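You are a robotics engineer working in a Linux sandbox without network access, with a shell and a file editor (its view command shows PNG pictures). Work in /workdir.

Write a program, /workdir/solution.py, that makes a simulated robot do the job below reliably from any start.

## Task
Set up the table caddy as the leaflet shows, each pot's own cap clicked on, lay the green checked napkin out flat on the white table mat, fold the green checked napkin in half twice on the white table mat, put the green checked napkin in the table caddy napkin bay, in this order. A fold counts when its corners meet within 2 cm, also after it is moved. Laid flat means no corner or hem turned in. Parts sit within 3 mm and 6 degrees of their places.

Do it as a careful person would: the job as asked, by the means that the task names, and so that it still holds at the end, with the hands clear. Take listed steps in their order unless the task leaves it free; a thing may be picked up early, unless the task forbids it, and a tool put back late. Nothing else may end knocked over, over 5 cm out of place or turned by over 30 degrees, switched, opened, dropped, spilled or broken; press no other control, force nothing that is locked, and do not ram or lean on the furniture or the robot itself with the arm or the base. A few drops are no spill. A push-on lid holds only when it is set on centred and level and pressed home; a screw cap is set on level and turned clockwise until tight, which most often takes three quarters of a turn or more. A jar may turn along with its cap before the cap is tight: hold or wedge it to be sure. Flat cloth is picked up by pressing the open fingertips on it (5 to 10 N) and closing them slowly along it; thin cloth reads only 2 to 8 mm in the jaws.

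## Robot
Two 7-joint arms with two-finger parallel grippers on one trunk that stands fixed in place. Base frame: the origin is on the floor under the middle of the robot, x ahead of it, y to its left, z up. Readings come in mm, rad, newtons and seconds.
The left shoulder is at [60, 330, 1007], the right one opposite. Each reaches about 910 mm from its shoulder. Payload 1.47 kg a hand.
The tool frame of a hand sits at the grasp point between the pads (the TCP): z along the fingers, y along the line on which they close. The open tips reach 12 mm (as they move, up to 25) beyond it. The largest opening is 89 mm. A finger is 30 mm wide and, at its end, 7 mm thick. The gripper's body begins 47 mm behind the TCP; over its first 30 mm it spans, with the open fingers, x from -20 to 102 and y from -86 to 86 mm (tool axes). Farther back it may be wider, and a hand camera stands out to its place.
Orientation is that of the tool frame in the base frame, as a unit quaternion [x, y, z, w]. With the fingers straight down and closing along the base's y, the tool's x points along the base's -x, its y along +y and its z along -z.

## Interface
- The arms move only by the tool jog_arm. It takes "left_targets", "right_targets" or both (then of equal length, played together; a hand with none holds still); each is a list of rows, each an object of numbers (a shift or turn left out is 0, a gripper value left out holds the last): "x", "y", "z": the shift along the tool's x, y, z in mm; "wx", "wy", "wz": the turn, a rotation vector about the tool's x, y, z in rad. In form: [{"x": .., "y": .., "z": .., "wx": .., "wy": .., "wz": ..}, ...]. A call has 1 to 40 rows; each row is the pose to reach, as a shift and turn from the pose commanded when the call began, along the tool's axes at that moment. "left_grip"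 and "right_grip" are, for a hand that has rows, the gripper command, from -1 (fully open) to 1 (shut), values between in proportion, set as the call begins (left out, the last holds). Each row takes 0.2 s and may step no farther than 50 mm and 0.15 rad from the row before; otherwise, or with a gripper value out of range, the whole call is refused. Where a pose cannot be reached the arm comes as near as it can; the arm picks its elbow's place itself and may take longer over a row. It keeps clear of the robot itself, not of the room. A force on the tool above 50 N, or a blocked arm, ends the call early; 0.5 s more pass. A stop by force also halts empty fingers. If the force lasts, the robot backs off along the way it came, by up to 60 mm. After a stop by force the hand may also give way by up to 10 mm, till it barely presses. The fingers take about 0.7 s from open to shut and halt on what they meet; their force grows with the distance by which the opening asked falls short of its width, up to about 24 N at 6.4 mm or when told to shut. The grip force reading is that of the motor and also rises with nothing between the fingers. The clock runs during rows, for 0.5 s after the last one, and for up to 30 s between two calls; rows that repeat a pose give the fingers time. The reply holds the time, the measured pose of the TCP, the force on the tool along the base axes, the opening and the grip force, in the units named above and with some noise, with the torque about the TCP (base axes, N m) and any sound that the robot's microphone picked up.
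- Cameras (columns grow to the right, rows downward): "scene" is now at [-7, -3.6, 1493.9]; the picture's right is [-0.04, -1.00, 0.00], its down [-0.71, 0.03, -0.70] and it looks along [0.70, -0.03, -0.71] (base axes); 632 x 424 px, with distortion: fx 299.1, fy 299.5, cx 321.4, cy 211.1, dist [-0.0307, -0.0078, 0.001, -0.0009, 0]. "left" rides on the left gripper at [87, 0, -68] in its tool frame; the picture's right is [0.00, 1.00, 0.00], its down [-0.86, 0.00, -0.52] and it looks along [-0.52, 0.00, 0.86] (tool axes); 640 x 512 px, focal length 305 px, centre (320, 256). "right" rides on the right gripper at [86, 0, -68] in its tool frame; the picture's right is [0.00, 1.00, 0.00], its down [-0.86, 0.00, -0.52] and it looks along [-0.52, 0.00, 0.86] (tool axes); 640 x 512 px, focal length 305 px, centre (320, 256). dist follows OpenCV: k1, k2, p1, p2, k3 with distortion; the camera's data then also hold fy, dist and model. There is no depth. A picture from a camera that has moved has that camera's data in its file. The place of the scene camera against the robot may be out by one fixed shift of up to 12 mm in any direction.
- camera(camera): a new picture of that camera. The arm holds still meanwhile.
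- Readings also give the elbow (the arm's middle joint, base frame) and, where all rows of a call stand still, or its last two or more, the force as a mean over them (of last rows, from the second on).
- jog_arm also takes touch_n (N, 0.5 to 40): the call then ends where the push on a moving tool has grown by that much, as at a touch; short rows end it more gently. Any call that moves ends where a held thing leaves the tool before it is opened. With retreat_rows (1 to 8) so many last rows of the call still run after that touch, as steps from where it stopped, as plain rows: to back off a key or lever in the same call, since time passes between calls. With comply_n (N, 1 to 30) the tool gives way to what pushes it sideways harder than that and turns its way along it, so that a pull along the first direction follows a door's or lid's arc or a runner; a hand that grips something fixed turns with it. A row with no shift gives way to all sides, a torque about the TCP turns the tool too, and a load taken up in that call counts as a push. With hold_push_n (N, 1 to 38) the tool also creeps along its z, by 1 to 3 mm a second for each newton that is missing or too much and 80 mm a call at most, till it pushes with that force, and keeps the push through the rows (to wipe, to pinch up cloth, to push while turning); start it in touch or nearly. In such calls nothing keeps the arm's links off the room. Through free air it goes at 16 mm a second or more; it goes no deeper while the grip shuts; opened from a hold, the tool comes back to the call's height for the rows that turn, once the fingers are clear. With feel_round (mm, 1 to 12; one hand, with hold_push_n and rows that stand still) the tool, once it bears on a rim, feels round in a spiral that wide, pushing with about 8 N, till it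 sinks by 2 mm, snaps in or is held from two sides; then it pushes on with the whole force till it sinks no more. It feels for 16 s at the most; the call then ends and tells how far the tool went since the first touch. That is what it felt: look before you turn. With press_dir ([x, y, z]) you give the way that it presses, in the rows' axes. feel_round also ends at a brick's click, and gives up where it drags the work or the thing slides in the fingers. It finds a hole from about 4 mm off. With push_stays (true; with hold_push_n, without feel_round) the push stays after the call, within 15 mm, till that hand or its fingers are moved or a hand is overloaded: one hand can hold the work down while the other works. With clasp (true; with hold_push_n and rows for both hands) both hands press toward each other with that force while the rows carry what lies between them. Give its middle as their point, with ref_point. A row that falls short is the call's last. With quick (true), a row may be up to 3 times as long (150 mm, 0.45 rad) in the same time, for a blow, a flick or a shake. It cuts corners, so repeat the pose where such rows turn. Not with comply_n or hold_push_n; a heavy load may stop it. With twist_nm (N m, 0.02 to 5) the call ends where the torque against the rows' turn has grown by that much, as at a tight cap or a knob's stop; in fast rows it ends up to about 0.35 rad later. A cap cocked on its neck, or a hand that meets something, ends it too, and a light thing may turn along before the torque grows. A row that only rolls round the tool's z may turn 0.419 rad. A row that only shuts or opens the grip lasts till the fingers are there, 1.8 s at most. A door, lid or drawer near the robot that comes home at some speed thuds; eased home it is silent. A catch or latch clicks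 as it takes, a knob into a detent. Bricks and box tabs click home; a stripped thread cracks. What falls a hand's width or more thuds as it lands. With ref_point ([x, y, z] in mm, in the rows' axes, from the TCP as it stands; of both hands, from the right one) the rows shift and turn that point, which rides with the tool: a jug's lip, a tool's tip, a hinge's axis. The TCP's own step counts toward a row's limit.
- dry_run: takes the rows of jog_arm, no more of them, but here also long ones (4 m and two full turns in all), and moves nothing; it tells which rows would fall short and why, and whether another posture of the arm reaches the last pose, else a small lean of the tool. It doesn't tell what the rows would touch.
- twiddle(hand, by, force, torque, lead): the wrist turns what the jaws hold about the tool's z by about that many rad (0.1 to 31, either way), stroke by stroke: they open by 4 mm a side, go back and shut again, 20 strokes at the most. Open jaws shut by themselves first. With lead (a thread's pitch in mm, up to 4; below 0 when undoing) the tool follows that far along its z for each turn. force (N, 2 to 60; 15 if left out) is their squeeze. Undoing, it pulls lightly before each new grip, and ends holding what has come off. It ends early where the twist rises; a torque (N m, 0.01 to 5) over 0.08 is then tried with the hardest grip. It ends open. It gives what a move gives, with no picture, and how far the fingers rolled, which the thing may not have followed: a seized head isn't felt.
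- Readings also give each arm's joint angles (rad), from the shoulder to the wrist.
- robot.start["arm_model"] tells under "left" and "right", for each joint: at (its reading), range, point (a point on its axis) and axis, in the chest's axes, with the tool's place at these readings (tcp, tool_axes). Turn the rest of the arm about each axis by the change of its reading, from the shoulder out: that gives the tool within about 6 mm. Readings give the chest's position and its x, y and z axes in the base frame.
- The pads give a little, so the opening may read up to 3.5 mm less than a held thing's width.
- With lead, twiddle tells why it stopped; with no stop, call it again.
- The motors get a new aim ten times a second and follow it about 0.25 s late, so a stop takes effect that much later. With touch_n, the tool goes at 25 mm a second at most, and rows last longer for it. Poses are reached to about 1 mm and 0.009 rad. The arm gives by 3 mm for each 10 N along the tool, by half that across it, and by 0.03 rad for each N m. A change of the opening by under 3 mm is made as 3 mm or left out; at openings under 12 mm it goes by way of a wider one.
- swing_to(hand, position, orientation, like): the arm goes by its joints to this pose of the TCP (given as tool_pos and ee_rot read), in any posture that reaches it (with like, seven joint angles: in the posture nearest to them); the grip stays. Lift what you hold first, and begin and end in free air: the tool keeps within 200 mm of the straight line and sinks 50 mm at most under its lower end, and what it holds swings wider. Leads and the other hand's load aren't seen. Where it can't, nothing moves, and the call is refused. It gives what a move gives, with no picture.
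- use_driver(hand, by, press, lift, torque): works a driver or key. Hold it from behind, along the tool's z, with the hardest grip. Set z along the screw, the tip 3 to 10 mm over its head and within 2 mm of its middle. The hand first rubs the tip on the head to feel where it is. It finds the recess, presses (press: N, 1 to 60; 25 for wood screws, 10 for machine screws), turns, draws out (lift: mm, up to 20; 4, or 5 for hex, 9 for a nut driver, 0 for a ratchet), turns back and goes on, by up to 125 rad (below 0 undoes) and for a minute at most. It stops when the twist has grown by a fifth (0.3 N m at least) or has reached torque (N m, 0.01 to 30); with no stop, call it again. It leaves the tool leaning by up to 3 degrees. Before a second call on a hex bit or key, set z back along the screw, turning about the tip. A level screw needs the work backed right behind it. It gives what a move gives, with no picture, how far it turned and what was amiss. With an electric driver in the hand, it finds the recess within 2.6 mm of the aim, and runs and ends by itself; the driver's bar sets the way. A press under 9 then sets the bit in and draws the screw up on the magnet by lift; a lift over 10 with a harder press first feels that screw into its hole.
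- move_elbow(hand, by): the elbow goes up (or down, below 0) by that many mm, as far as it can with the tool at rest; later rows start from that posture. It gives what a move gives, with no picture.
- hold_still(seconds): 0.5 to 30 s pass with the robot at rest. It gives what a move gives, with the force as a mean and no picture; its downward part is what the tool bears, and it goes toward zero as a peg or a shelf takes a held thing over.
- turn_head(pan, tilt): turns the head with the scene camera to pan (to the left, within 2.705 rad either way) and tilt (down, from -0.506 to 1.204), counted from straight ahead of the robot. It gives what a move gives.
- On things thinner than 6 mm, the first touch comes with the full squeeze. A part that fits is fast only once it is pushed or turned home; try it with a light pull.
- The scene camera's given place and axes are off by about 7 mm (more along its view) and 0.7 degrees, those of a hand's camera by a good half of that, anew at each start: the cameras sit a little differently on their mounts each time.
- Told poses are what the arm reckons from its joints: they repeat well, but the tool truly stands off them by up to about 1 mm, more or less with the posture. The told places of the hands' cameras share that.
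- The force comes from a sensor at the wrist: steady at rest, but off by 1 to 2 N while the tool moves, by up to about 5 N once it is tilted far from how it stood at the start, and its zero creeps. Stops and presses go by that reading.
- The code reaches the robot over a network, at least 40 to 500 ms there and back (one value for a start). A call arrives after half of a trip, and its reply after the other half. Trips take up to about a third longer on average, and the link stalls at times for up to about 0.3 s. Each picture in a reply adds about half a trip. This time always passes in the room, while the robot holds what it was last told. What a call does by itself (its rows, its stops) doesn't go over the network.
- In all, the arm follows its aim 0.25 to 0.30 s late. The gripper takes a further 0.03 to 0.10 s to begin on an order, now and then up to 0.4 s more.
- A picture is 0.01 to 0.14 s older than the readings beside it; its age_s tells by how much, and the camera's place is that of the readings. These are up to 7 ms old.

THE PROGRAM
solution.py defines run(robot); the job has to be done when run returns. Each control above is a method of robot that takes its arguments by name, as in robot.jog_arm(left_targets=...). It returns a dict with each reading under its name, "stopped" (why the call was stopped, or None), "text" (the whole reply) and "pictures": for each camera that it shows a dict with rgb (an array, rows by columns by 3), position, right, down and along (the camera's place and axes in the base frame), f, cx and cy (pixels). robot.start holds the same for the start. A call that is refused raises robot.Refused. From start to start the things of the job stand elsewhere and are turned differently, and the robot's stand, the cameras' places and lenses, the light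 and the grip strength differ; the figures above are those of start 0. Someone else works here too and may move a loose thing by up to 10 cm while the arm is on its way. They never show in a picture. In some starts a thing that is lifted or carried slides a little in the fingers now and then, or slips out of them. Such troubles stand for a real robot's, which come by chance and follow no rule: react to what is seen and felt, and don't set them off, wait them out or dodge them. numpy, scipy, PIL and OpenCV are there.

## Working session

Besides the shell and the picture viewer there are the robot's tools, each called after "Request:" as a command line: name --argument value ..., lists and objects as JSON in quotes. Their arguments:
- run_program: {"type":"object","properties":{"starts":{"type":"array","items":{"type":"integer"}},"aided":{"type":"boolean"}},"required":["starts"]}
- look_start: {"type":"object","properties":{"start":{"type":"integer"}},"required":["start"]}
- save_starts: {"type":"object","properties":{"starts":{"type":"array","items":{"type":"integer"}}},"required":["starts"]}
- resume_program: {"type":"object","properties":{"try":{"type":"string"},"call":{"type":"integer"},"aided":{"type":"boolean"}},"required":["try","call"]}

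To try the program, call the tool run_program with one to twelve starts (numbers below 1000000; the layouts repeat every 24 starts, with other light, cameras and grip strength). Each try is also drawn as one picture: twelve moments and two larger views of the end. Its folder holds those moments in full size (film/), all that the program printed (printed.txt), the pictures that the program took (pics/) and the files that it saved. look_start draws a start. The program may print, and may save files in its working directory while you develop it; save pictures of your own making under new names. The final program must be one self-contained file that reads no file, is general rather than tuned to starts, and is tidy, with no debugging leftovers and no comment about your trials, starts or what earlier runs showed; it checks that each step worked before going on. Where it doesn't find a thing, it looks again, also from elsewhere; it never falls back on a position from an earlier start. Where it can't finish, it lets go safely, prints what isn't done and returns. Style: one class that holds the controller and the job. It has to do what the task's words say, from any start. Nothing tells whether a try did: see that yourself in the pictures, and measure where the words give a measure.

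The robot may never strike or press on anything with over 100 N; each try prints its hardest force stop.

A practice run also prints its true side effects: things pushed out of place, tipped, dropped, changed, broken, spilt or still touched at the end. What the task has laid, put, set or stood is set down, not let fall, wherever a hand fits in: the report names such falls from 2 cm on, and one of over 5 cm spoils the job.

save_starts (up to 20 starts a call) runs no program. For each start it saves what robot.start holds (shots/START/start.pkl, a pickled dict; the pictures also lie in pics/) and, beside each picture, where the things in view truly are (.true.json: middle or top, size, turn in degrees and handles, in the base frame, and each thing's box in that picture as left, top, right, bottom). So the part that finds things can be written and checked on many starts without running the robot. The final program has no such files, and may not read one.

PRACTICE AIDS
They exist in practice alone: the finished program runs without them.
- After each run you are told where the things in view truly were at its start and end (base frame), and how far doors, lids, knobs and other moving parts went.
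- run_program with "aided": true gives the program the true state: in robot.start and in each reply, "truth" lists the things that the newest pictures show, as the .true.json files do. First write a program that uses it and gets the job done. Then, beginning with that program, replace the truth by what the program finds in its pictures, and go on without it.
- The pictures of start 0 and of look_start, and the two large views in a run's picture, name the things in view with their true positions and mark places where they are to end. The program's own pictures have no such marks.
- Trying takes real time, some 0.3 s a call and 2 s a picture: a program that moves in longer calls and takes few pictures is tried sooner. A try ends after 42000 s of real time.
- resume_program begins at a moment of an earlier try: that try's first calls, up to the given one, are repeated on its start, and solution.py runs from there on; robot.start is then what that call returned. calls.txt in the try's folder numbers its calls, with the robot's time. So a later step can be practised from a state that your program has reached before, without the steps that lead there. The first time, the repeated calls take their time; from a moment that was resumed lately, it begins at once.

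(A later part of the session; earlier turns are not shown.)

```bash
cd /workdir; cat src/a_head.py src/b_arms.py src/c_sight.py
```

```text
"""Set up the table caddy, then spread the napkin, fold it twice and lay it in the caddy's bay.

Lengths are in mm and angles in degrees, in the robot's base frame. A hand's pose is
[x, y, z, yaw, lean x, lean y]: the place of its closed fingertips, the heading of its camera
side, and the way and angle that the fingers point off straight down.
"""
from contextlib import suppress

import cv2
import numpy as np
from scipy.ndimage import gaussian_filter1d, median_filter
from scipy.optimize import least_squares
from scipy.spatial.transform import Rotation

STEPS = ('set up the caddy', 'lay the napkin flat', 'fold it twice', 'put it in its bay')

LEFT, RIGHT = 'left', 'right'
HANDS = (LEFT, RIGHT)
SIDE = {LEFT: 1, RIGHT: -1}
SHOULDER = {LEFT: np.array([60., 330., 1007.]), RIGHT: np.array([60., -330., 1007.])}
UPPER_ARM, FOREARM, WRIST_OFFSET, WRIST_TO_TIP = 297.7, 351.2, 76., 271.
TIP = 24.                        # from the TCP to the closed fingertips
CAMERA = np.array([86., 0., -68. - TIP])
WIDE = 89.
PARK = {LEFT: (680, 390, 900), RIGHT: (600, -330, 960)}
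UP = np.array([0., 0., 1.])

# Heights of the table, the parts board, the caddy's floor, its wells' rim and a fitted cap's foot.
TABLE, BOARD, FLOOR, RIM, CAP_SEAT = 740., 748., 746., 762., 797.
WELL_PITCH, WELLS_TO_BAY, BAY = 66., 134., 200.
MAT, NAPKIN = 380., 333.                     # the mat's and the napkin's side
CHECK, STRIPE = 33, 9.                       # the pitch of the napkin's check, a pale stripe's width
HALF = NAPKIN / 2
COLOURS = ('white', 'red', 'green')          # salt, pepper, picks: the leaflet's order, left to right
CAP_HOLES = {'white': (8, 7.3), 'red': (8, 7.3), 'green': (1, 9.)}   # count, distance from the middle

# Taking cloth by its faces: how far it hangs over the table's edge, and how the hands come at it.
HEM_OVERHANG, CREASE_OVERHANG, SCOOP_TILT, SCOOP_OPENING = 26., 23., 50, 52
SPLAY = {LEFT: 0, RIGHT: 16}
SCOOP_POSTURE = {LEFT: [1.1, 0.6, -0.7, 2.6, 0.1, -0.7], RIGHT: [1.2, 0.6, -0.55, 2.5, 0., -0.7]}
LOWER_TIP = [(-35, 30), (-35, -32), (-15, -28), (-5, -16), (-4, 4)]   # its way, from the table's edge
TAB_FALL = 31.                   # how far beyond the fingertips such a hem comes to lie
HEM_RELEASE = [(9, 0, 8), (25, 0, 16), (25, 0, 45), (-30, 0, 110)]     # the open fingers' way, which tips it forward
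PINCH_OPENING, PEEL_OPENING = 44, 36         # to pinch up cloth, and to pinch up its top layer alone

# Round things as convex pieces, each a list of rings (radius, height).
NECK = [[(15, 49.8), (15, 58.4), (13.6, 60)], [(11.9, 60)]]
SHAPES = {
    'pot': [[(17.4, 0), (17.9, 1), (17.9, 49.8)]] + NECK,
    'sunk pot': [[(17.9, RIM - FLOOR), (17.9, 49.8)]] + NECK,
    'cap': [[(18, 0), (17.6, 12.1), (16.1, 14)], [(16.1, 14)]],
    'well': [[(18.6, 0)]],
}
WAIST = {'pot': 30., 'cap': 7.}  # from a part's foot to its middle
HOLD = {'pot': 27., 'cap': 2.}   # and to the fingertips that hold it
YAWS = (-70, 150)                # the hand's headings at the wells
CIRCLE = np.array([[np.cos(a), np.sin(a), 0] for a in np.linspace(0, 2 * np.pi, 48, endpoint=False)])

# The table as a grid of places to search.
CELL = 2.
GRID = np.stack(np.meshgrid(np.arange(440, 1020, CELL), np.arange(-680, 560, CELL), indexing='ij'), -1)


def unit(v):
    return np.asarray(v, float) / max(np.linalg.norm(v), 1e-9)


def gap(a, b):
    """Distance between two places, seen from above."""
    return float(np.hypot(a[0] - b[0], a[1] - b[1]))


def heading(v):
    return float(np.degrees(np.arctan2(v[1], v[0])))


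def toward(angle):
    return np.array([np.cos(np.radians(angle)), np.sin(np.radians(angle))])


def wrap(angle, period=360):
    return (angle + period / 2) % period - period / 2


def tipped(axis):
    """The shortest turn from straight up to an axis."""
    return Rotation.from_rotvec(np.arccos(np.clip(axis[2], -1, 1)) * np.r_[toward(heading(axis) + 90), 0])


def pose(xy, z, yaw, lean=(0, 0)):
    return np.array([xy[0], xy[1], z, yaw, lean[0], lean[1]], float)


def moved(q, shift):
    return q + np.r_[shift, np.zeros(len(q) - len(shift))]


def raised(q, dz):
    return moved(q, dz * UP)


def attitude(q):
    """The tool frame's orientation at a pose."""
    return (Rotation.from_rotvec([q[5], -q[4], 0], degrees=True)
            * Rotation.from_euler('xz', [180, q[3]], degrees=True))


class CaddyJob:
    """Drives both arms through the job. A step that goes wrong raises RuntimeError and is tried again."""

    def __init__(self, robot):
        self.robot = robot
        self.state = dict(robot.start)
        self.done = 0                    # how many of the job's steps are done
        self.heard_snap = False
        self.mount = np.zeros(6)         # how the right camera sits off its told place
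        self.caddy = None                # (middle well, heading from the wells into the bay)
        self.slots = ['well'] * 3        # what tops each well: 'well', 'sunk pot' or 'cap'
        self.parts = {}                  # (kind, colour): foot of a part that is still loose
        self.board_yaw = 0.
        self.carried = None              # (foot in the tool frame, where it was taken from)
        self.mat = self.edge = None      # the mat's middle, the x of the table's front edge
        self.napkin = None               # its corners as last seen: near and far, each left and right
        self.loose_end = None            # where a corner of it was last left lying
        self.layered = False             # whether it may lie in layers
        self.relays = 0                  # how often in a row it was laid again from its far corners

    # ------------------------------------------------------------------ arms

    def call(self, name, **args):
        try:
            reply = getattr(self.robot, name)(**args)
        except self.robot.Refused as refusal:
            raise RuntimeError(f'{name} was refused: {refusal}') from refusal
        self.state.update(reply)
        self.heard_snap |= any('heard' in line and ('snap' in line or 'click' in line)
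                               for line in reply['text'].splitlines())
        return reply

    def frame(self, hand):
        return np.array(self.state[hand + '_tool_pos'], float), Rotation.from_quat(self.state[hand + '_ee_rot'])

    def width(self, hand):
        return self.state[hand + '_grip_width']

    def at(self, hand):
        """The hand's measured pose."""
        tcp, turn = self.frame(hand)
        return self.pose_of(hand, tcp + TIP * turn.apply(UP), turn)

    @staticmethod
    def pose_of(hand, tip, turn):
        """The pose with the fingertips at a place and the tool frame turned so."""
        fingers = turn.apply(UP)
        lean = unit(fingers[:2]) * np.degrees(np.arccos(np.clip(-fingers[2], -1, 1)))
        upright = Rotation.from_rotvec([lean[1], -lean[0], 0], degrees=True).inv() * turn
        outward = heading(tip - SHOULDER[hand])
        return pose(tip, tip[2], outward + wrap(heading(upright.apply([1, 0, 0])) - outward), lean)

    @staticmethod
    def posture(hand, q):
        """How far the wrist is from the shoulder at a pose, and how far the upper arm tips forward."""
        fingers = attitude(q).apply(UP)
        wrist = q[:3] - WRIST_TO_TIP * fingers - SHOULDER[hand]
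        wrist -= WRIST_OFFSET * unit(wrist - fingers * (wrist @ fingers))
        span = np.linalg.norm(wrist)
        bend = (UPPER_ARM ** 2 + span ** 2 - FOREARM ** 2) / (2 * UPPER_ARM * span)
        return span, np.degrees(np.arccos(wrist[2] / span) - np.arccos(np.clip(bend, -1, 1)))

    def within_reach(self, hand, q, span):
        """The pose, leant outward till the arm reaches it or inward till the elbow stays in front."""
        if span is None:
            return q
        q = q.copy()
        offset = q[:3] - SHOULDER[hand]
        outward = unit(offset[:2])
        most = 74 + heading([np.linalg.norm(offset[:2]), offset[2]])
        while self.posture(hand, q)[0] > span and q[4:] @ outward < most:
            q[4:] += 0.5 * outward
        while self.posture(hand, q)[1] < 26.2 and self.posture(hand, q)[0] < span - 3 and q[4:] @ outward > -40:
            q[4:] -= 0.5 * outward
        return q

    def rows_along(self, paths, step, span):
        """Tool frames, a row apart, along each hand's list of poses; span None keeps their leans."""
        def frames(poses):
            return {h: (q[:3] - TIP * attitude(q).apply(UP), attitude(q)) for h, q in poses.items()}

        def pieces(a, b, length, angle):
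            return int(np.ceil(max(max(np.linalg.norm(b[h][0] - a[h][0]) / length,
                                       (a[h][1].inv() * b[h][1]).magnitude() / angle, 1e-6) for h in a)))

        here = {h: self.at(h) for h in paths}
        knots = [{h: self.frame(h) for h in paths}]
        for leg in zip(*paths.values()):
            there = {h: self.within_reach(h, q, span) for h, q in zip(paths, leg)}
            count = max(pieces(frames(here), frames(there), step, 0.14),
                        *(int(abs(there[h][3] - here[h][3]) / 8) + 1 for h in paths))
            knots += [frames({h: self.within_reach(h, here[h] + (there[h] - here[h]) * i / count, span and span + 15)
                              for h in paths}) for i in range(1, count)] + [frames(there)]
            here = there
        rows = []
        for a, b in zip(knots, knots[1:]):
            count = pieces(a, b, min(49, 1.3 * step), 0.147)
            rows += [{h: (a[h][0] + (b[h][0] - a[h][0]) * i / count,
                          a[h][1] * Rotation.from_rotvec((a[h][1].inv() * b[h][1]).as_rotvec() * i / count))
                      for h in paths} for i in range(1, count + 1)]
        return rows

    def jog(self, rows, grip, **options):
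        """Play rows of tool frames in one call; grip is the opening that all its hands take."""
        for hand in rows[0]:
            tcp, turn = self.frame(hand)
            steps = [np.r_[turn.inv().apply(row[hand][0] - tcp), (turn.inv() * row[hand][1]).as_rotvec()] for row in rows]
            options[hand + '_targets'] = [dict(zip(('x', 'y', 'z', 'wx', 'wy', 'wz'), s.tolist())) for s in steps]
            if grip is not None:
                options[hand + '_grip'] = 1 - 2 * grip / WIDE
        return self.call('jog_arm', **options)['stopped']

    def move(self, paths, grip=None, step=48, span=605, wait=0, **options):
        """Take the hands through their poses in free air, after so many rows of waiting for the grip."""
        rows = [{h: self.frame(h) for h in paths}] * wait + self.rows_along(paths, step, span)
        for first in range(0, max(len(rows) - 1, 1), 39):
            stopped = self.jog(rows[first:first + 40], grip, **options)
            if stopped:
                raise RuntimeError(f'a move was stopped: {stopped}')
        if any(np.linalg.norm(self.frame(h)[0] - rows[-1][h][0]) > 30 for h in paths):
            raise RuntimeError('a move fell short')

    def shift(self, shifts, rows=1, grip=None, **options):
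        """Shift the hands in straight lines; returns why the call ended early, if it did."""
        start = {h: self.frame(h) for h in shifts}
        return self.jog([{h: (start[h][0] + np.asarray(shifts[h], float) * i / rows, start[h][1]) for h in shifts}
                         for i in range(1, rows + 1)], grip, **options)

    def grip(self, hand, opening):
        self.shift({hand: 0 * UP}, grip=opening)

    def rise(self, hands, z, grip=None):
        """Take the hands straight up to at least this height."""
        for _ in range(3):
            lacking = {h: max(z - self.at(h)[2], 0) * UP for h in hands}
            most = max(shift[2] for shift in lacking.values())
            if most < 5 or not self.shift(lacking, int(most / 40) + 1, grip):
                return

    def press_down(self, hand):
        """Straight down, in the hand's tool axes."""
        return self.frame(hand)[1].inv().apply(-UP).tolist()

    def swing(self, hand, q, like=None):
        """Go to a pose by the joints, ending near the given joint angles, else with the elbow up and in front."""
        if like is None:
            q = self.within_reach(hand, q, 605)
            outward = heading(q[:3] - SHOULDER[hand])
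            like = [-SIDE[hand] * np.radians(outward), 0.4, 0, 1.4, 0, 1.0, SIDE[hand] * np.radians(wrap(q[3] - outward))]
        try:
            self.call('swing_to', hand=hand, position=(q[:3] - TIP * attitude(q).apply(UP)).tolist(),
                      orientation=attitude(q).as_quat().tolist(), like=like)
        except RuntimeError:
            self.move({hand: [q]}, span=None)

    def park(self, hand):
        self.swing(hand, pose(PARK[hand], PARK[hand][2], 0))

    def withdraw(self, hand):
        """Open the hand and take it out of the way."""
        self.grip(hand, 58)
        self.rise([hand], 880)
        self.park(hand)

    # ------------------------------------------------------------------ sight

    def look(self):
        """A picture from the right hand's camera, with the log of its colours and the hand's state."""
        told = self.call('camera', camera=RIGHT)['pictures'][RIGHT]
        return self.remounted({
            'told': np.array([told[k] for k in ('position', 'right', 'down', 'along')], float),
            'lens': np.array([[told['f'], 0, told['cx']], [0, told.get('fy', told['f']), told['cy']], [0, 0, 1]]),
            'dist': np.array(told.get('dist', np.zeros(5)), float),
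            'log': np.log(cv2.GaussianBlur(told['rgb'].astype(np.float32), (0, 0), 0.7) + 12),
            'hand': self.frame(RIGHT), 'opening': self.width(RIGHT)}, self.mount)

    @staticmethod
    def remounted(pic, mount):
        """The picture with its camera's place corrected by a shift and a turn (as a shift at 300 mm)."""
        axes = pic['told'][1:]
        return {**pic, 'eye': pic['told'][0] + mount[:3] @ axes,
                'axes': Rotation.from_rotvec(mount[3:] / 300).as_matrix() @ axes}

    @staticmethod
    def view_from(eye, yaw, lean=31):
        """The pose that puts the camera at a place; with the full lean it looks straight down."""
        q = pose(eye, eye[2], yaw, lean * toward(yaw))
        return moved(q, -attitude(q).apply(CAMERA))

    @staticmethod
    def project(pic, points):
        seen = (points - pic['eye']) @ pic['axes'].T
        x, y = (np.clip(seen[..., i] / np.maximum(seen[..., 2], 1), -2, 2) for i in (0, 1))
        k1, k2, p1, p2, k3 = pic['dist']
        r = x * x + y * y
        bent = np.stack([x * k + 2 * p1 * x * y + p2 * (r + 2 * x * x), y * k + p1 * (r + 2 * y * y) + 2 * p2 * x * y], -1)
        return bent * pic['lens'].diagonal()[:2] + pic['lens'][:2, 2]

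    @staticmethod
    def rays(pic, pixels):
        flat = cv2.undistortPoints(np.asarray(pixels, float)[:, None], pic['lens'], pic['dist'])[:, 0]
        return flat @ pic['axes'][:2] + pic['axes'][2]

    @staticmethod
    def sample(image, pixels):
        pixels = np.asarray(pixels, np.float32)
        values = cv2.remap(image, pixels.reshape(-1, pixels.shape[-2], 2), None, cv2.INTER_LINEAR,
                           borderMode=cv2.BORDER_REPLICATE)
        return values.reshape(pixels.shape[:-1] + image.shape[2:])

    def in_view(self, pic, points):
        """Which points lie in the picture and are not behind the hand's own fingers."""
        pixels = self.project(pic, points)
        rows, columns = pic['log'].shape[:2]
        clear = (pixels > 2).all(-1) & (pixels < [columns - 3, 0.91 * rows]).all(-1)
        tcp, turn = pic['hand']
        eye, way = (pic['eye'] - tcp) @ turn.as_matrix(), (points - pic['eye']) @ turn.as_matrix()
        for face in (17, 6, -6, -17):
            _, across, along = np.moveaxis(eye + way * (face - eye[0]) / np.minimum(way[..., :1], -1e-3), -1, 0)
            beside = np.abs(across) - pic['opening'] / 2
            clear &= ~((along < TIP) & (beside > -1.5) & (beside < 12 + 0.8 * (TIP - along)))
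        return clear

    def plan_view(self, pic, image, z):
        """The image laid on the table grid at a height, and which of the grid the picture shows."""
        points = np.dstack([GRID, np.full(GRID.shape[:2], z)])
        return self.sample(image, self.project(pic, points)), self.in_view(pic, points)

    @staticmethod
    def tint(pic, colour, bright=0.05):
        """How much each pixel has a part's colour, from 0 to 1; white is brighter than the picture by so much."""
        red, green, blue = np.moveaxis(pic['log'], 2, 0)
        if colour == 'white':
            share = np.minimum((blue - np.median(blue) - bright) / 0.2, (blue - red + 0.5) / 0.15)
        else:
            share = (red - green - 0.45) / 0.15 if colour == 'red' else (green - red - 0.02) / 0.12
        return np.clip(share, 0, 1).astype(np.float32)

    @staticmethod
    def ring_mean(plan, inner, outer):
        size = int(outer / CELL) + 1
        radius = np.hypot(*np.mgrid[-size:size + 1, -size:size + 1]) * CELL
        kernel = ((radius >= inner) & (radius <= outer)).astype(np.float32)
        return cv2.filter2D(plan.astype(np.float32), -1, kernel / kernel.sum())

    def top_map(self, pics, kind, colour, foot):
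        """For each place, how well such a thing's top fits there in all pictures that show the place."""
        z, maps = foot + SHAPES[kind][-1][0][1], []
        for pic in pics:
            if kind == 'well':
                plan, shown = self.plan_view(pic, pic['log'][..., 1], z)
                fits = np.minimum(2 * (self.ring_mean(plan, 20, 25) - self.ring_mean(plan, 10, 17)), 1)
            else:
                plan, shown = self.plan_view(pic, self.tint(pic, colour, 0.35), z)
                filled = cv2.morphologyEx(plan, cv2.MORPH_CLOSE, np.ones((13, 13)))
                fits = self.ring_mean(filled, 0, 14) - 0.7 * self.ring_mean(plan, 19, 24)
            maps.append(np.where(self.ring_mean(shown, 0, 18) > 0.8, fits, 9))
        views = np.sum(np.array(maps) < 9, axis=0)
        weight = np.select([views == 0, views < min(2, len(pics))], [0, 0.3 if kind == 'pot' else 0.8], 1)
        return (np.maximum(np.min(maps, axis=0), 0) * weight).astype(np.float32)

    def outline(self, pic, kind, foot, axis):
        """Pixels along a round thing's edges (of a tipped pot, its silhouette), and their outward normals."""
        shapes, pieces, silhouette = SHAPES[kind], [], kind == 'pot' and axis is not UP
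        for piece in shapes[:-1] + ([] if silhouette else [shapes[-1] if axis @ (pic['eye'] - foot) > 0 else shapes[0][:1]]):
            rings = np.vstack([radius * CIRCLE + z * UP for radius, z in piece])
            hull = cv2.convexHull(self.project(pic, foot + tipped(axis).apply(rings)).astype(np.float32))[:, 0]
            sides = np.roll(hull, -1, axis=0) - hull
            ends = np.r_[0, np.cumsum(np.linalg.norm(sides, axis=1))]
            walked = np.arange(0, ends[-1], 2.5)
            side = np.searchsorted(ends, walked, 'right') - 1
            along = sides[side] / np.diff(ends)[side, None]
            pieces.append(np.stack([hull[side] + along * (walked - ends[side])[:, None], along[:, ::-1] * [1, -1]], 1))
        seen = []
        for i, piece in enumerate(pieces):
            for edge, outward in (p.transpose(1, 0, 2) for p in pieces[i + 1:] + pieces[:i * silhouette]):
                piece = piece[(piece[:, 0] @ outward.T - (edge * outward).sum(1) > -1).any(1)]
            seen.append(piece)
        return np.vstack(seen).transpose(1, 0, 2)

    def fit(self, pic, kind, foot, reach, rise=0., axis=UP):
        """Move a thing's outline onto the picture's edges. Returns its foot and the edges' support."""
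        guess = foot = np.array(foot, float)
        for scale in (1, 0.4, 0.12):
            if not self.in_view(pic, foot + axis * SHAPES[kind][-1][0][1] + 12 * CIRCLE).any():
                return foot, 0.
            pixels, normals = self.outline(pic, kind, foot, axis)
            sight = foot + 0.7 * SHAPES[kind][0][-1][1] * axis - pic['eye']
            depth = sight @ pic['axes'][2]
            points = pic['eye'] + self.rays(pic, pixels) * depth
            shown = self.in_view(pic, points)
            if shown.mean() < 0.5:
                return foot, 0.
            pixels, normals, points = pixels[shown], normals[shown], points[shown]
            slopes = np.array([((self.project(pic, points + way) - pixels) * normals).sum(1) for way in np.eye(3)])
            steps = np.linspace(-scale, scale, 15)
            shifts = np.stack(np.meshgrid(steps * reach, steps * reach, steps * rise if rise else 0), -1).reshape(-1, 3)
            shifts[:, :2] += shifts[:, 2:] * sight[:2] / sight[2]
            offsets = shifts @ slopes
            line = np.arange(offsets.min() - 1, offsets.max() + 1, 0.25)
            half = max(0.7, reach * scale * pic['lens'][0, 0] / depth / 7)
            outer, inner = (self.sample(pic['log'], pixels[:, None] + (line + d)[:, None] * normals[:, None])
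                            for d in (half, -half))
            contrast = np.linalg.norm(outer - inner, axis=2)
            edges = contrast / (contrast + 0.3)
            support = edges[np.arange(len(pixels)), np.rint((offsets - line[0]) * 4).astype(int)].mean(1)
            best = np.argmax(support - 0.005 * np.linalg.norm(foot + shifts - guess, axis=1))
            foot = foot + shifts[best]
        return foot, support[best]

    def match(self, pic, kind, colour, foot, reach, rise=0.):
        """The foot of such a thing near a place, and by how much the picture bears it out."""
        foot, support = self.fit(pic, kind, foot, reach, rise)
        top = foot + SHAPES[kind][-1][0][1] * UP

        def ring(image, radius):
            return self.sample(image, self.project(pic, top + radius * CIRCLE)).mean()

        if kind == 'well':
            likely = ring(pic['log'][..., 1], 22) - ring(pic['log'][..., 1], 15) > 0.2
        else:
            likely = ring(self.tint(pic, colour), 13.3) > 0.3
        return foot, max(support - 0.27, 0) if likely else 0

    def confirm(self, pic, kind, colour, foot, reach=7., rise=0.):
        """The thing's exact foot if the picture shows it near there, else None."""
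        foot, merit = self.match(pic, kind, colour, foot, reach, rise)
        return foot if merit else None

    def shows_hollow(self, pics, middle, axis):
        """Whether a cap that lies so has the bright rim round its hollow at its foot."""
        votes = 0
        for pic in pics:
            facing = axis @ unit(middle - pic['eye'])
            rings = np.array([middle + tipped(axis).apply(r * CIRCLE - 7 * np.sign(facing) * UP) for r in range(10, 18)])
            shade = self.sample(pic['log'], self.project(pic, rings)).mean((1, 2))
            votes += facing * (np.max(shade - np.minimum.accumulate(shade)) - 0.05)
        return votes > 0

    def lie(self, pics, kind, colour, place):
        """How a part near a place lies: its middle and its axis from foot to top. None if it is not there."""
        def tried(middle, axis, reach):
            half = WAIST[kind] * axis
            feet, supports = zip(*(self.fit(pic, kind, middle - half, reach, axis=axis) for pic in pics))
            across = [np.eye(3) - np.outer(*[unit(foot + half - pic['eye'])] * 2) for pic, foot in zip(pics, feet)]
            met = np.linalg.solve(sum(across), sum(a @ (foot + half) for a, foot in zip(across, feet)))
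            miss = np.mean([np.linalg.norm(a @ (foot + half - met)) for a, foot in zip(across, feet)])
            return np.mean(supports) - 0.01 * miss - (kind == 'pot' and axis[2] < -0.5), met, axis

        def best(fits, count):
            return sorted(fits, key=lambda fit: -fit[0])[:count]

        fits = best([tried(place, np.r_[np.sqrt(1 - z * z) * toward(137.5 * i), z], 14)
                     for i, z in enumerate(np.linspace(1, -1, 100))], 5)
        fits = [tried(middle, sign * axis, 6) for _, middle, axis in fits for sign in (1, -1)]
        for step, count in ((0.22, 10), (0.14, 6), (0.08, 4), (0.04, 2)):
            fits = [best([tried(middle, unit(tipped(axis).apply(UP + step * way)), 4) for way in [0, *CIRCLE[::8]]], 1)[0]
                    for _, middle, axis in best(fits, count)]
        support, middle, axis = best(fits, 1)[0]
        if kind == 'cap' and not self.shows_hollow(pics, middle, axis):
            axis = -axis
        ring = middle + tipped(axis).apply(13 * CIRCLE)
        tinted = np.mean([self.sample(self.tint(pic, colour, -0.5), self.project(pic, ring)) for pic in pics])
        return (middle, axis) if support > 0.3 and tinted > 0.5 and middle[2] > TABLE else None

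    def hole_heading(self, pic, colour, foot):
        """The direction from a cap's middle to its hole, or to one of its ring of holes."""
        count, distance = CAP_HOLES[colour]
        ring = np.c_[toward(np.arange(360.)).T, np.zeros(360)]
        points = foot + 14 * UP + (distance + np.linspace(-1, 1, 5))[:, None, None] * ring
        shade = self.sample(pic['log'].mean(2), self.project(pic, points)).mean(0).reshape(count, -1).mean(0)
        return float(np.argmin(gaussian_filter1d(shade, 6, mode='wrap') - gaussian_filter1d(shade, 25, mode='wrap')))
```

```bash
cd /workdir; cat src/d_caddy.py src/z_job.py; cat dev/hook.py
```

```text
    # ------------------------------------------------------------------ finding the caddy and its parts

    def slot(self, index, kind=None):
        """The foot of what tops a well, or of such a thing once it is there."""
        middle, inward = self.caddy
        z = {'well': RIM, 'sunk pot': FLOOR, 'cap': CAP_SEAT}[kind or self.slots[index]]
        return np.r_[middle + (1 - index) * WELL_PITCH * toward(inward + 90), z]

    def bay(self):
        """The middle of the napkin bay."""
        return self.caddy[0] + WELLS_TO_BAY * toward(self.caddy[1])

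    def find_caddy(self, pics, least=2):
        """Search for the row of wells, with what stands in them. Returns whether so many tops were found."""
        feet = {'well': RIM, 'sunk pot': FLOOR, 'cap': CAP_SEAT}
        maps = [self.top_map(pics, kind, colour, feet[kind]) for kind, colour in zip(self.slots, COLOURS)]
        best = (0.3, None)
        for inward in range(-60, 61, 2):
            dx, dy = toward(inward + 90) * WELL_PITCH / CELL
            row = np.prod([cv2.warpAffine(m, np.array([[1, 0, k * dy], [0, 1, k * dx]]), m.shape[::-1])
                           for m, k in zip(maps, (-1, 0, 1))], axis=0) ** (1 / 3)
            if row.max() > best[0]:
                best = (row.max(), (GRID.reshape(-1, 2)[row.argmax()], inward))
        if best[1] is None:
            return False
        before, self.caddy = self.caddy, best[1]
        if any(self.track_caddy(pic, least) for pic in pics):
            return True
        self.caddy = before
        return False

    def track_caddy(self, pic, least):
        """Correct the caddy's place if the picture shows at least so many wells' tops near it."""
        found = {i: self.confirm(pic, self.slots[i], COLOURS[i], self.slot(i)) for i in range(3)}
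        found = {i: foot[:2] for i, foot in found.items() if foot is not None}
        if len(found) < least:
            return False
        inward = heading(found[min(found)] - found[max(found)]) - 90 if len(found) > 1 else self.caddy[1]
        self.caddy = (np.mean([xy - (1 - i) * WELL_PITCH * toward(inward + 90) for i, xy in found.items()], axis=0), inward)
        return True

    def find_parts(self, pics):
        """The feet of the pots and caps that still stand loose, by (kind, colour)."""
        parts = {}
        for index, colour in enumerate(COLOURS):
            pot = self.slot(index)
            for kind in {'well': ('pot', 'cap'), 'sunk pot': ('cap',), 'cap': ()}[self.slots[index]]:
                tops = self.top_map(pics, kind, colour, BOARD)
                tops[np.linalg.norm(GRID - pot[:2], axis=2) < 35] = 0
                best = 0
                for _ in range(5):
                    likeness, foot = tops.max(), np.r_[GRID.reshape(-1, 2)[tops.argmax()], BOARD]
                    tops[np.linalg.norm(GRID - foot[:2], axis=2) < 25] = 0
                    found = [self.match(pic, kind, colour, foot, 10) for pic in pics if likeness > 0.25]
                    merit = likeness * sum(merit for _, merit in found)
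                    if merit > best:
                        best, parts[kind, colour] = merit, np.median([f for f, m in found if m], axis=0)
                pot = parts.get((kind, colour), pot)
        return parts

    def patches(self, pics, kind, colour, twin):
        """Places, away from its twin of the same colour, where the pictures agree on a patch of a part's colour."""
        heights, solid = np.arange(TABLE + 8, RIM + 30, 8), []
        for z in heights:
            maps = []
            for pic in pics:
                plan, shown = self.plan_view(pic, self.tint(pic, colour, 0.35), z)
                if colour == 'white':           # on the mat it shows only by its shading
                    pale, shade = (self.plan_view(pic, image, z)[0] for image in (self.tint(pic, colour, -0.3), pic['log'][..., 1]))
                    shading = cv2.morphologyEx(shade, cv2.MORPH_GRADIENT, np.ones((3, 3)))
                    on_mat = (self.ring_mean(pale, 32, 40) > 0.6) & (GRID[..., 1] > self.slot(0)[1])
                    plan = np.where(on_mat, np.clip(shading / 0.06 - 0.7, 0, 1) * pale, plan)
                filled = cv2.morphologyEx(plan, cv2.MORPH_CLOSE, np.ones((13, 13)))
                fits = self.ring_mean(filled, 0, 16 + WAIST[kind] / 3.5) - self.ring_mean(plan, 42, 46)
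                maps.append(np.where(self.ring_mean(shown, 0, 20) > 0.9, fits, 9))
            worst, next_worst = np.sort(maps, axis=0)[:2]
            solid.append(worst * (next_worst < 9) * (np.linalg.norm(GRID - twin[:2], axis=2) > 33)
                         * (np.linalg.norm(GRID - SHOULDER[RIGHT][:2], axis=2) < 830))
        solid, places = np.array(solid), []
        while solid.max() > 0.25 and len(places) < 2:
            level, row, column = np.unravel_index(solid.argmax(), solid.shape)
            places.append(np.r_[GRID[row, column], heights[level]])
            solid[:, np.linalg.norm(GRID - places[-1][:2], axis=2) < 45] = 0
        return places

    def examine(self, kind, colour, place, twin):
        """Look at a place closely from three sides. Returns the middle and the axis of the part there, or None."""
        pics = []
        for side in (110, 0, -110):
            self.move({RIGHT: [pose(place, 860, heading(place - SHOULDER[RIGHT]) + side)]}, WIDE)
            pics.append(self.look())
        return self.lie(pics, kind, colour, next((p for p in self.patches(pics, kind, colour, twin) if gap(p, place) < 40), place))

    def calibrate(self, pics):
        """Work out how the camera sits on the hand from how the wells and parts agree between pictures."""
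        things = [('well', None, self.slot(i)) for i in range(3)] + [(*part, foot) for part, foot in self.find_parts(pics).items()]
        feet = np.array([foot for _, _, foot in things])
        tops = np.array([SHAPES[kind][0][-1][1] * UP for kind, _, _ in things])
        for reach in (10, 4):
            sightings = []
            for pic in (self.remounted(p, self.mount) for p in pics):
                found = {i: self.confirm(pic, kind, colour, feet[i], reach) for i, (kind, colour, _) in enumerate(things)
                         if self.in_view(pic, feet[i] + tops[i] + 20 * CIRCLE).all()}
                sightings += [(pic, i, self.project(pic, foot + tops[i])) for i, foot in found.items() if foot is not None]

            def misfit(v):
                points = np.c_[v[6:].reshape(-1, 2), feet[:, 2]] + tops
                return np.concatenate([v[:6] / 15] + [self.project(self.remounted(pic, v[:6]), points[i]) - pixel
                                                      for pic, i, pixel in sightings])

            solution = least_squares(misfit, np.r_[self.mount, feet[:, :2].ravel()], loss='soft_l1', f_scale=0.5).x
            self.mount, feet[:, :2] = solution[:6], solution[6:].reshape(-1, 2)

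    def survey(self, need=None):
        """Look at the caddy and the loose parts, also from elsewhere. Returns the middle and axis of a needed part."""
        twin = need and self.parts.get(('cap', need[1]), self.slot(COLOURS.index(need[1])))
        self.rise([RIGHT], 880)
        for aside in ((0, 0), (0, -90), (10, 130), (-50, 290)):
            pics = []
            for eye, yaw, lean in (((660, -340, 1060), -70, 31), ((720, -460, 1040), 0, 22), ((690, -270, 1060), 90, 22)):
                self.move({RIGHT: [self.view_from(moved(np.array(eye, float), aside), yaw, lean)]},
                          None if self.carried else WIDE, span=None)
                pics.append(self.look())
            if not self.find_caddy(pics) and (need is None or self.caddy is None):
                continue
            if not self.mount.any():
                self.calibrate(pics)
                pics = [self.remounted(pic, self.mount) for pic in pics]
                self.find_caddy(pics)
                self.parts = self.find_parts(pics)
            if need is None:
                return None
            places = [foot + WAIST[need[0]] * UP for part, foot in self.find_parts(pics).items() if part == need]
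            for place in places + self.patches(pics, *need, twin):
                found = gap(place, twin) > 33 and self.examine(*need, place, twin)
                if found:
                    return found
        raise RuntimeError('the %s was not found' % (' '.join(need[::-1]) if need else 'caddy'))

    # ------------------------------------------------------------------ pots and caps

    def grip_pose(self, point, goal, turn):
        """The least tilted pose that grips a round part at a point and, turned, also reaches its goal."""
        for tilt in range(0, 36, 2):
            for swerve in (0, -15, 15, -30, -45, -60):
                yaw = self.board_yaw + swerve
                ends = [pose(p, p[2], a, tilt * toward(a)) for p, a in ((point, yaw), (goal, yaw + turn))]
                if all(self.posture(RIGHT, raised(q, dz))[0] < 618 for q in ends for dz in (0, 90)):
                    return ends[0]
        raise RuntimeError('a part is out of reach')

    def wanted_turn(self, pic=None, colour=None, foot=None, usual=None):
        """How far a part is to be turned: from the board's way to the caddy's, a cap with its holes in line."""
        usual = self.caddy[1] + 90 - self.board_yaw if usual is None else usual
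        if pic is None:
            return usual
        holes = self.caddy[1] - 90 - self.hole_heading(pic, colour, foot)
        return usual + wrap(holes - usual, 360 / CAP_HOLES[colour][0])

    def held_foot(self):
        tcp, turn = self.frame(RIGHT)
        return tcp + turn.apply(self.carried[0])

    def carrying_pose(self, foot, turn=0.):
        """The pose that brings the held part's foot to a place, turned about the vertical."""
        q = self.at(RIGHT)
        q = pose(foot, foot[2], q[3] + turn, np.linalg.norm(q[4:]) * toward(heading(q[4:]) + turn))
        return moved(q, attitude(q).apply(TIP * UP - self.carried[0]))

    def check_held(self):
        if self.width(RIGHT) < 10:
            raise RuntimeError('the part is not in the fingers')

    def close_on(self, point):
        """Grip the part between the fingers and note where a point of it is in the hand."""
        q = self.at(RIGHT)
        self.grip(RIGHT, 0)
        self.check_held()
        tcp, tool = self.frame(RIGHT)
        self.carried = (tool.inv().apply(point - tcp) * [1, 0, 1], q)

    def come_down_on(self, middle, yaw, opening):
        """Lower the open fingers round a part. Returns whether they got past its middle."""
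        outward = heading(middle - SHOULDER[RIGHT])
        q = self.within_reach(RIGHT, pose(middle, middle[2] - 5, outward + np.clip(wrap(yaw - outward), -160, 160)), 612)
        self.rise([RIGHT], 850)
        self.move({RIGHT: [pose(q, z, q[3], q[4:]) for z in (850, 828)]}, opening, span=None)
        self.shift({RIGHT: q[:3] - self.at(RIGHT)[:3]}, 18, touch_n=3)
        return self.at(RIGHT)[2] < middle[2] + 2

    def set_down(self, place, yaw, lean, opening):
        """Take the held part's middle over a place with the fingers leaning so, set it down and ease the grip."""
        q = self.at(RIGHT)
        self.move({RIGHT: [raised(q, 25), pose(q, q[2] + 40, q[3])]}, step=30, span=615)
        self.carry(place, yaw, 75, RIM + 52)
        q = pose(place, place[2], yaw, lean * toward(yaw))
        q = moved(q, attitude(q).apply(TIP * UP - self.carried[0]))
        self.move({RIGHT: [raised(q, 40), raised(q, 18)]}, step=25, span=None)
        self.shift({RIGHT: -33 * UP}, 11, touch_n=3)
        self.check_held()
        self.grip(RIGHT, opening)

    def take_stray(self, kind, middle, axis):
        """Grip a part that has strayed from its place; one that has fallen over is turned upright."""
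        standing = abs(axis[2]) > 0.97
        if not any(self.come_down_on(middle, yaw, 52) for yaw in ((0, 90, 45, -45) if standing else [heading(axis)])):
            if self.come_down_on(middle, heading(axis) + 90, 80):
                self.close_on(middle)
                self.set_down(np.r_[self.bay() - (30, 0), FLOOR + 18], 0, 0, 80)
                self.carried = None
            raise RuntimeError(f'the fallen {kind} left no room for the fingers')
        if standing and axis[2] > 0:
            return self.close_on(middle - WAIST[kind] * UP)
        self.close_on(middle)
        x, _, z = self.frame(RIGHT)[1].inv().apply(-UP if standing else axis)
        self.stand_up(kind, 90 + heading((x, z)))

    def stand_up(self, kind, angle):
        """Turn the held part, whose top is so far off the wrist's way, upright; the grip shifts while it rests on the mat."""
        place = np.array([630, self.slot(0)[1] + 170])
        while angle:
            tilt = 0 if angle < (70 if kind == 'pot' else 100) else 90 if angle < 156 else 180
            yaw, lean = (0, 0) if angle - tilt > 8 or not tilt else (150, -26)
            middle = np.r_[place, TABLE + (18 if tilt == 90 else WAIST[kind])]
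            self.set_down(middle, yaw, min(angle - tilt - 5 * (tilt == 90), 70), 46)
            middle[:2], angle = self.held_foot()[:2], tilt + lean
            depth = 5 if angle else WAIST[kind] - HOLD[kind]
            q = pose(middle, middle[2], yaw, lean * toward(yaw))
            q = moved(q, depth * attitude(q).apply(UP))
            q[2] = max(q[2], self.standing(q, yaw, q[4:])[2] + 1)
            self.move({RIGHT: [raised(self.at(RIGHT), 1.5), q]}, step=20, span=None)
            self.close_on(middle if angle else middle - WAIST[kind] * UP)

    def pick_part(self, kind, colour):
        """Grip a loose pot or cap. Returns how far it is to be turned."""
        foot = self.parts.pop((kind, colour), None)
        if foot is None:
            self.take_stray(kind, *self.survey((kind, colour)))
            return self.caddy[1] + 90 - self.at(RIGHT)[3]
        hold = HOLD[kind] * UP
        goal = self.slot(COLOURS.index(colour), 'sunk pot' if kind == 'pot' else 'cap') + hold
        turn = self.wanted_turn()
        q = self.grip_pose(foot + hold, goal, turn)
        hover = pose(q, foot[2] + (100 if kind == 'pot' else 75), q[3], q[4:])
        self.rise([RIGHT], 850)
        self.move({RIGHT: [pose(q, max(hover[2], 850), q[3], q[4:]), hover]}, 58, span=None)
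        pic = self.look()
        foot = self.confirm(pic, kind, colour, foot, 8, 12)
        if foot is None:
            raise RuntimeError(f'the {colour} {kind} is not where it was seen')
        level = min((TABLE, BOARD, RIM), key=lambda z: abs(z - foot[2]))
        if abs(level - foot[2]) < 5:
            foot = pic['eye'] + (foot - pic['eye']) * (level - pic['eye'][2]) / (foot[2] - pic['eye'][2])
            foot = self.fit(pic, kind, foot, 3)[0]
        if kind == 'cap':
            turn = self.wanted_turn(pic, colour, foot)
        q = self.grip_pose(foot + hold, goal, turn)
        q = raised(q, 0 if kind == 'pot' else 13 * np.sin(np.radians(np.linalg.norm(q[4:]))))
        self.move({RIGHT: [raised(q, 45 if kind == 'pot' else 24)]}, step=30, span=None)
        if kind == 'pot':
            blocked = self.shift({RIGHT: q[:3] - self.at(RIGHT)[:3]}, 8, touch_n=5)
        else:
            self.shift({RIGHT: q[:3] - self.at(RIGHT)[:3] - (8 if foot[2] < RIM + 5 else 0) * UP}, 12, touch_n=3)
            blocked = self.at(RIGHT)[2] > q[2] + 5
            if foot[2] < RIM + 5:
                self.shift({RIGHT: 3.5 * UP})
        if blocked:
            raise RuntimeError(f'the fingers met something above the {colour} {kind}')
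        self.close_on(foot)
        return turn

    def carry(self, place, yaw, room, low=RIM + 20):
        """Take the held part to a place and a heading, keeping low wherever the pots leave so much room."""
        start, turn = self.held_foot(), yaw - self.at(RIGHT)[3]
        pots = [xy for (kind, _), xy in self.parts.items() if kind == 'pot']
        pots += [self.slot(i) for i in range(3) if self.slots[i] != 'well']
        path = []
        for share in np.linspace(0, 1, int(gap(start, place) / 20) + 2):
            xy = start[:2] + (place[:2] - start[:2]) * share
            path.append(self.carrying_pose(np.r_[xy, low + 44 * any(gap(xy, pot) < room for pot in pots)], turn * share))
        self.move({RIGHT: path}, step=35, span=None)
        self.check_held()

    def seat_part(self, kind, colour, turn):
        """Put the held pot in its well, or the held cap on its pot, and let go."""
        index = COLOURS.index(colour)
        rim, seat, push = (RIM, FLOOR, 6) if kind == 'pot' else (FLOOR + 60, CAP_SEAT + 1, 13)
        yaw = np.clip(self.at(RIGHT)[3] + turn, *YAWS) - self.caddy[1]
        for _ in range(4):
            aim = yaw + self.caddy[1]
            self.carry(self.slot(index)[:2] - 34 * toward(aim), aim, 56 if kind == 'pot' else 74)
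            pic = self.look()
            target = self.confirm(pic, self.slots[index], colour, self.slot(index), 9)
            if target is None:
                self.survey()
                self.move({RIGHT: [pose(self.slot(index), 900, aim, np.linalg.norm(self.carried[1][4:]) * toward(aim))]}, span=None)
                continue
            self.track_caddy(pic, 1)
            fits = {slid: self.fit(pic, kind, self.held_foot() - slid * UP, 7, 5) for slid in np.arange(0, HOLD[kind] + 6, 7)}
            foot, support = fits[max(fits, key=lambda slid: fits[slid][1] - 0.02 * (slid > 0))]
            if support > 0.25:
                tcp, tool = self.frame(RIGHT)
                self.carried = (tool.inv().apply(foot - tcp), self.carried[1])
            turn = np.clip(aim + self.wanted_turn(pic, colour, foot, 0.), *YAWS) - aim if kind == 'cap' else 0.
            self.move({RIGHT: [self.carrying_pose(np.r_[target[:2], z], turn) for z in (foot[2], rim + 4)]}, step=25, span=None)
            self.shift({RIGHT: np.r_[target[:2], seat - 4] - self.held_foot()}, 9, touch_n=push)
            if self.held_foot()[2] > seat + 4:
                self.shift({RIGHT: 0 * UP}, 2, hold_push_n=max(push, 10), press_dir=self.press_down(RIGHT), feel_round=4)
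            self.check_held()
            if self.held_foot()[2] < seat + 4:
                self.grip(RIGHT, 52)
                self.carried = None
                return
        raise RuntimeError(f'the {colour} {kind} did not go into its place')

    def put_pot(self, colour):
        index = COLOURS.index(colour)
        self.seat_part('pot', colour, self.pick_part('pot', colour))
        self.rise([RIGHT], 850)
        if self.confirm(self.look(), 'sunk pot', colour, self.slot(index, 'sunk pot'), 6) is None:
            raise RuntimeError(f'the {colour} pot is not standing in its well')
        self.slots[index] = 'sunk pot'

    def put_cap(self, colour):
        """Set a cap on its pot, turn its holes in line and press it till it clicks."""
        index = COLOURS.index(colour)
        turn = self.pick_part('cap', colour)
        self.heard_snap = False
        self.seat_part('cap', colour, turn)
        q = self.at(RIGHT)
        for tries_left in (2, 1, 0):
            self.rise([RIGHT], 860)
            pic = self.look()
            foot = self.confirm(pic, 'cap', colour, self.slot(index, 'cap') + UP, 6)
            if foot is None:
                raise RuntimeError(f'the {colour} cap is not sitting on its pot')
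            turn = self.wanted_turn(pic, colour, foot, 0.)
            if abs(turn) < 2.8 or not tries_left:
                break
            q = self.within_reach(RIGHT, pose(foot, q[2], np.clip(q[3] + turn, *YAWS) - turn), 618)
            self.move({RIGHT: [raised(q, 30), q]}, step=25, span=None)
            self.grip(RIGHT, 0)
            q = pose(foot, q[2], q[3] + turn, np.linalg.norm(q[4:]) * toward(heading(q[4:]) + turn))
            self.move({RIGHT: [q]}, span=None)
            self.grip(RIGHT, 52)
        self.move({RIGHT: [pose(foot, foot[2] + dz, q[3]) for dz in (45, 19)]}, 0, step=25, span=625, wait=2)
        for force in (30, 40, 40):
            self.shift({RIGHT: -24 * UP}, 14, touch_n=force)
            pressed = self.at(RIGHT)[2] < CAP_SEAT + 18
            if self.heard_snap:
                break
        self.rise([RIGHT], 860)
        if not (self.heard_snap and pressed):
            self.parts['cap', colour] = foot
            raise RuntimeError(f'the {colour} cap did not click on')
        self.slots[index] = 'cap'

    # ------------------------------------------------------------------ the job

    def let_go(self):
        """Set down what the hands hold and take them clear."""
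        if self.carried and self.width(RIGHT) > 10:
            taken = self.carried[1]
            self.rise([RIGHT], 860)
            self.move({RIGHT: [pose(taken, 860, taken[3], taken[4:]), raised(taken, 18)]}, span=None)
            self.shift({RIGHT: -30 * UP}, 8, touch_n=4)
        self.carried = None
        for hand, other in (HANDS, HANDS[::-1]):
            if self.holds_cloth(hand) and self.at(hand)[2] > TABLE + 70:
                self.withdraw(other)
                self.lay_down(hand)
        self.shift({h: 0 * UP for h in HANDS}, grip=58)
        self.rise(HANDS, 880)
        self.park(LEFT)

    def attempt(self, step, tries, *args):
        """Do a step; if it goes wrong, let go and start it over from a new look."""
        troubles = []
        while len(troubles) < tries and sum('not found' in trouble for trouble in troubles) < 2:
            try:
                if troubles:
                    self.let_go()
                return step(*args)
            except RuntimeError as trouble:
                print('Trouble:', trouble)
                troubles.append(str(trouble))
        raise RuntimeError('giving up')

    def set_up_caddy(self):
        self.park(LEFT)
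        self.swing(RIGHT, self.view_from((660, -340, 1060), -70))
        self.attempt(self.survey, 2)
        if ('pot', 'white') in self.parts and ('pot', 'green') in self.parts:
            self.board_yaw = np.clip(heading(self.parts['pot', 'green'] - self.parts['pot', 'white']), -25, 25)
        for step in (self.put_pot, self.put_cap):
            for colour in COLOURS:
                self.attempt(step, 7, colour)
        self.park(RIGHT)

    def do_napkin(self):
        """Spread, fold and put away the napkin; whatever goes wrong, it is spread anew."""
        self.done = 1
        for step in (self.lay_flat, self.fold_twice, self.put_in_bay):
            step()
            self.done += 1

    def run(self):
        try:
            self.set_up_caddy()
            self.attempt(self.do_napkin, 6)
        except RuntimeError:
            print('Not done:', ', '.join(STEPS[self.done:]))
            with suppress(RuntimeError):
                self.attempt(self.let_go, 2)
        else:
            print('Done.')


def run(robot):
    CaddyJob(robot).run()


# ---- development only
import pickle, sys, builtins, traceback
np.set_printoptions(precision=1, suppress=True, linewidth=200, legacy='1.25')
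LOG = open('log.txt', 'w')
def log(*a): LOG.write(' '.join(map(str, a)) + '\n'); LOG.flush()
def print(*a): log('>>>', *a); a[0] == 'Trouble:' or builtins.print(*a)
def chain():
    f, out = sys._getframe(2), []
    while f:
        if f.f_code.co_name not in ('call', 'jog', 'attempt', 'run', 'look', '<module>') and isinstance(f.f_locals.get('self'), CaddyJob): out.append(f.f_code.co_name)
        f = f.f_back
    return out or ['main']
class Dev(CaddyJob):
    n = 0; calls = 0; truth = {}; tag = None
    def call(self, name, **a):
        try: r = super().call(name, **a)
        except RuntimeError as e: log('   ! REFUSED', str(e)[:200]); raise
        self.calls += 1; S = self.state
        self.truth = {**self.truth, **{t['name']: t for t in r.get('truth') or []}}
        notes = [l[:110] for l in r['text'].split('\n') if l != 'taken' and 'as much as was asked' not in l and not l.startswith(('time', 'left_', 'right_', 'chest', 'head', 'left joints', 'right joints', 'stops so', 'hardest press', 'the force on the tool changed'))]
        if name != 'camera':
            hs = [h for h in HANDS if h + '_targets' in a or a.get('hand') == h]
            log(f"#{self.calls} t={S['time']:.0f} {'<'.join(chain()[:2])}", *[f"{h[0]}{self.at(h).round().astype(int).tolist()} w={self.width(h)} Fz={S[h+'_force'][2]} e={round(S[h+'_elbow'][1])}".replace(', ', ',') for h in hs], *['! ' + l for l in notes])
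            if S['left_elbow'][1] > 385 and LEFT in hs: log('   ! ELBOW', S['left_elbow'], S['left_joint angles'])
        return r
    def jog(self, rows, grip, **o):
        r = super().jog(rows, grip, **o)
        if not r and 'touch_n' not in o:
            for h in rows[-1]:
                d = np.linalg.norm(self.frame(h)[0] - rows[-1][h][0]); a = np.degrees((self.frame(h)[1].inv() * rows[-1][h][1]).magnitude())
                if d > 10 or a > 5: log('   ! SHORT', h, round(d), round(a), np.array(self.state[h + '_joint angles']))
        return r
    def look(self):
        pic = super().look(); self.n += 1; name = self.tag or chain()[0]; self.tag = None
        pickle.dump({'pic': self.state['pictures'][RIGHT], 'truth': self.state.get('truth'), 'mount': self.mount, 'read': {k: v for k, v in self.state.items() if k not in ('pictures', 'truth', 'text', 'arm_model')}}, open(f'p{self.n:02d}_{name}.pkl', 'wb'))
        t = [t for t in self.state.get('truth') or [] if 'napkin' in t['name'] and 'own_corners' in t]
        log(f'   look p{self.n:02d}_{name} after #{self.calls}')
        if t and self.mat is not None: log('   napkin', name, t[0]['own_corners'], t[0]['lies_open'], t[0]['top_z'])
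        return pic
    def confirm(self, pic, kind, colour, foot, reach=7., rise=0.):
        r = super().confirm(pic, kind, colour, foot, reach, rise)
        if chain()[0] not in ('calibrate', 'track_caddy', 'find_parts'): log('   confirm', kind, colour, np.array(foot), '->', r, round(float(self.fit(pic, kind, foot, reach, rise)[1]), 2))
        return r
    def calibrate(self, pics): super().calibrate(pics); log('   mount', self.mount)
    def find_parts(self, pics): r = super().find_parts(pics); log('   caddy', self.caddy, {k[1][0] + k[0]: v[:2] for k, v in r.items()}); return r
    def wanted_turn(self, *a):
        r = super().wanted_turn(*a)
        if a: log('   turn', round(r, 1))
        return r
    def inspect(self, place, width, length, slack=40, cut=40):
        who = chain()[0]; x = place[0] - self.edge
        self.tag = {'pull_onto_mat': 'laid', 'lay_flat': 'flat', 'take_near_corners': 'relay', 'put_in_bay': 'end', 'lift_folded': 'edge'}.get(who) or ('fold1' if width > length else 'fold2' if width == length else 'turned' if x > 170 else 'edge2')
        try: return super().inspect(place, width, length, slack, cut)
        finally: log('   CORNERS', None if self.napkin is None else self.napkin.round().astype(int).tolist())
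    def pull_onto_mat(self): self.tag = 'laid'; super().pull_onto_mat()
    def trail(self, twist):
        self.tag = 'kite'; o, t = super().trail(twist); log('   KITE', round(gap(t, self.at(LEFT)))); return o, t
    def take_second_corner(self): self.tag = 'mid'; super().take_second_corner()
    def stretch(self, most): r = super().stretch(most); log('   STRETCH', most, round(r)); return r
    def shot(self, name, camera='scene'):
        r = self.robot.camera(camera=camera); self.n += 1
        pickle.dump({'pic': r['pictures'][camera], 'truth': r.get('truth')}, open(f'p{self.n:02d}_{name}.pkl', 'wb'))
        t = [t for t in r.get('truth') or [] if 'own_corners' in t]
        if t: log('   napkin', name, t[0]['own_corners'], t[0]['lies_open'], t[0]['top_z'])
        elif camera == 'scene': self.shot(name, RIGHT)
def run(robot):
    job = Dev(robot)
    try: main(job)
    except Exception: log(traceback.format_exc()); builtins.print('CRASH', traceback.format_exc()[-60:])
def main(job): job.run()
```

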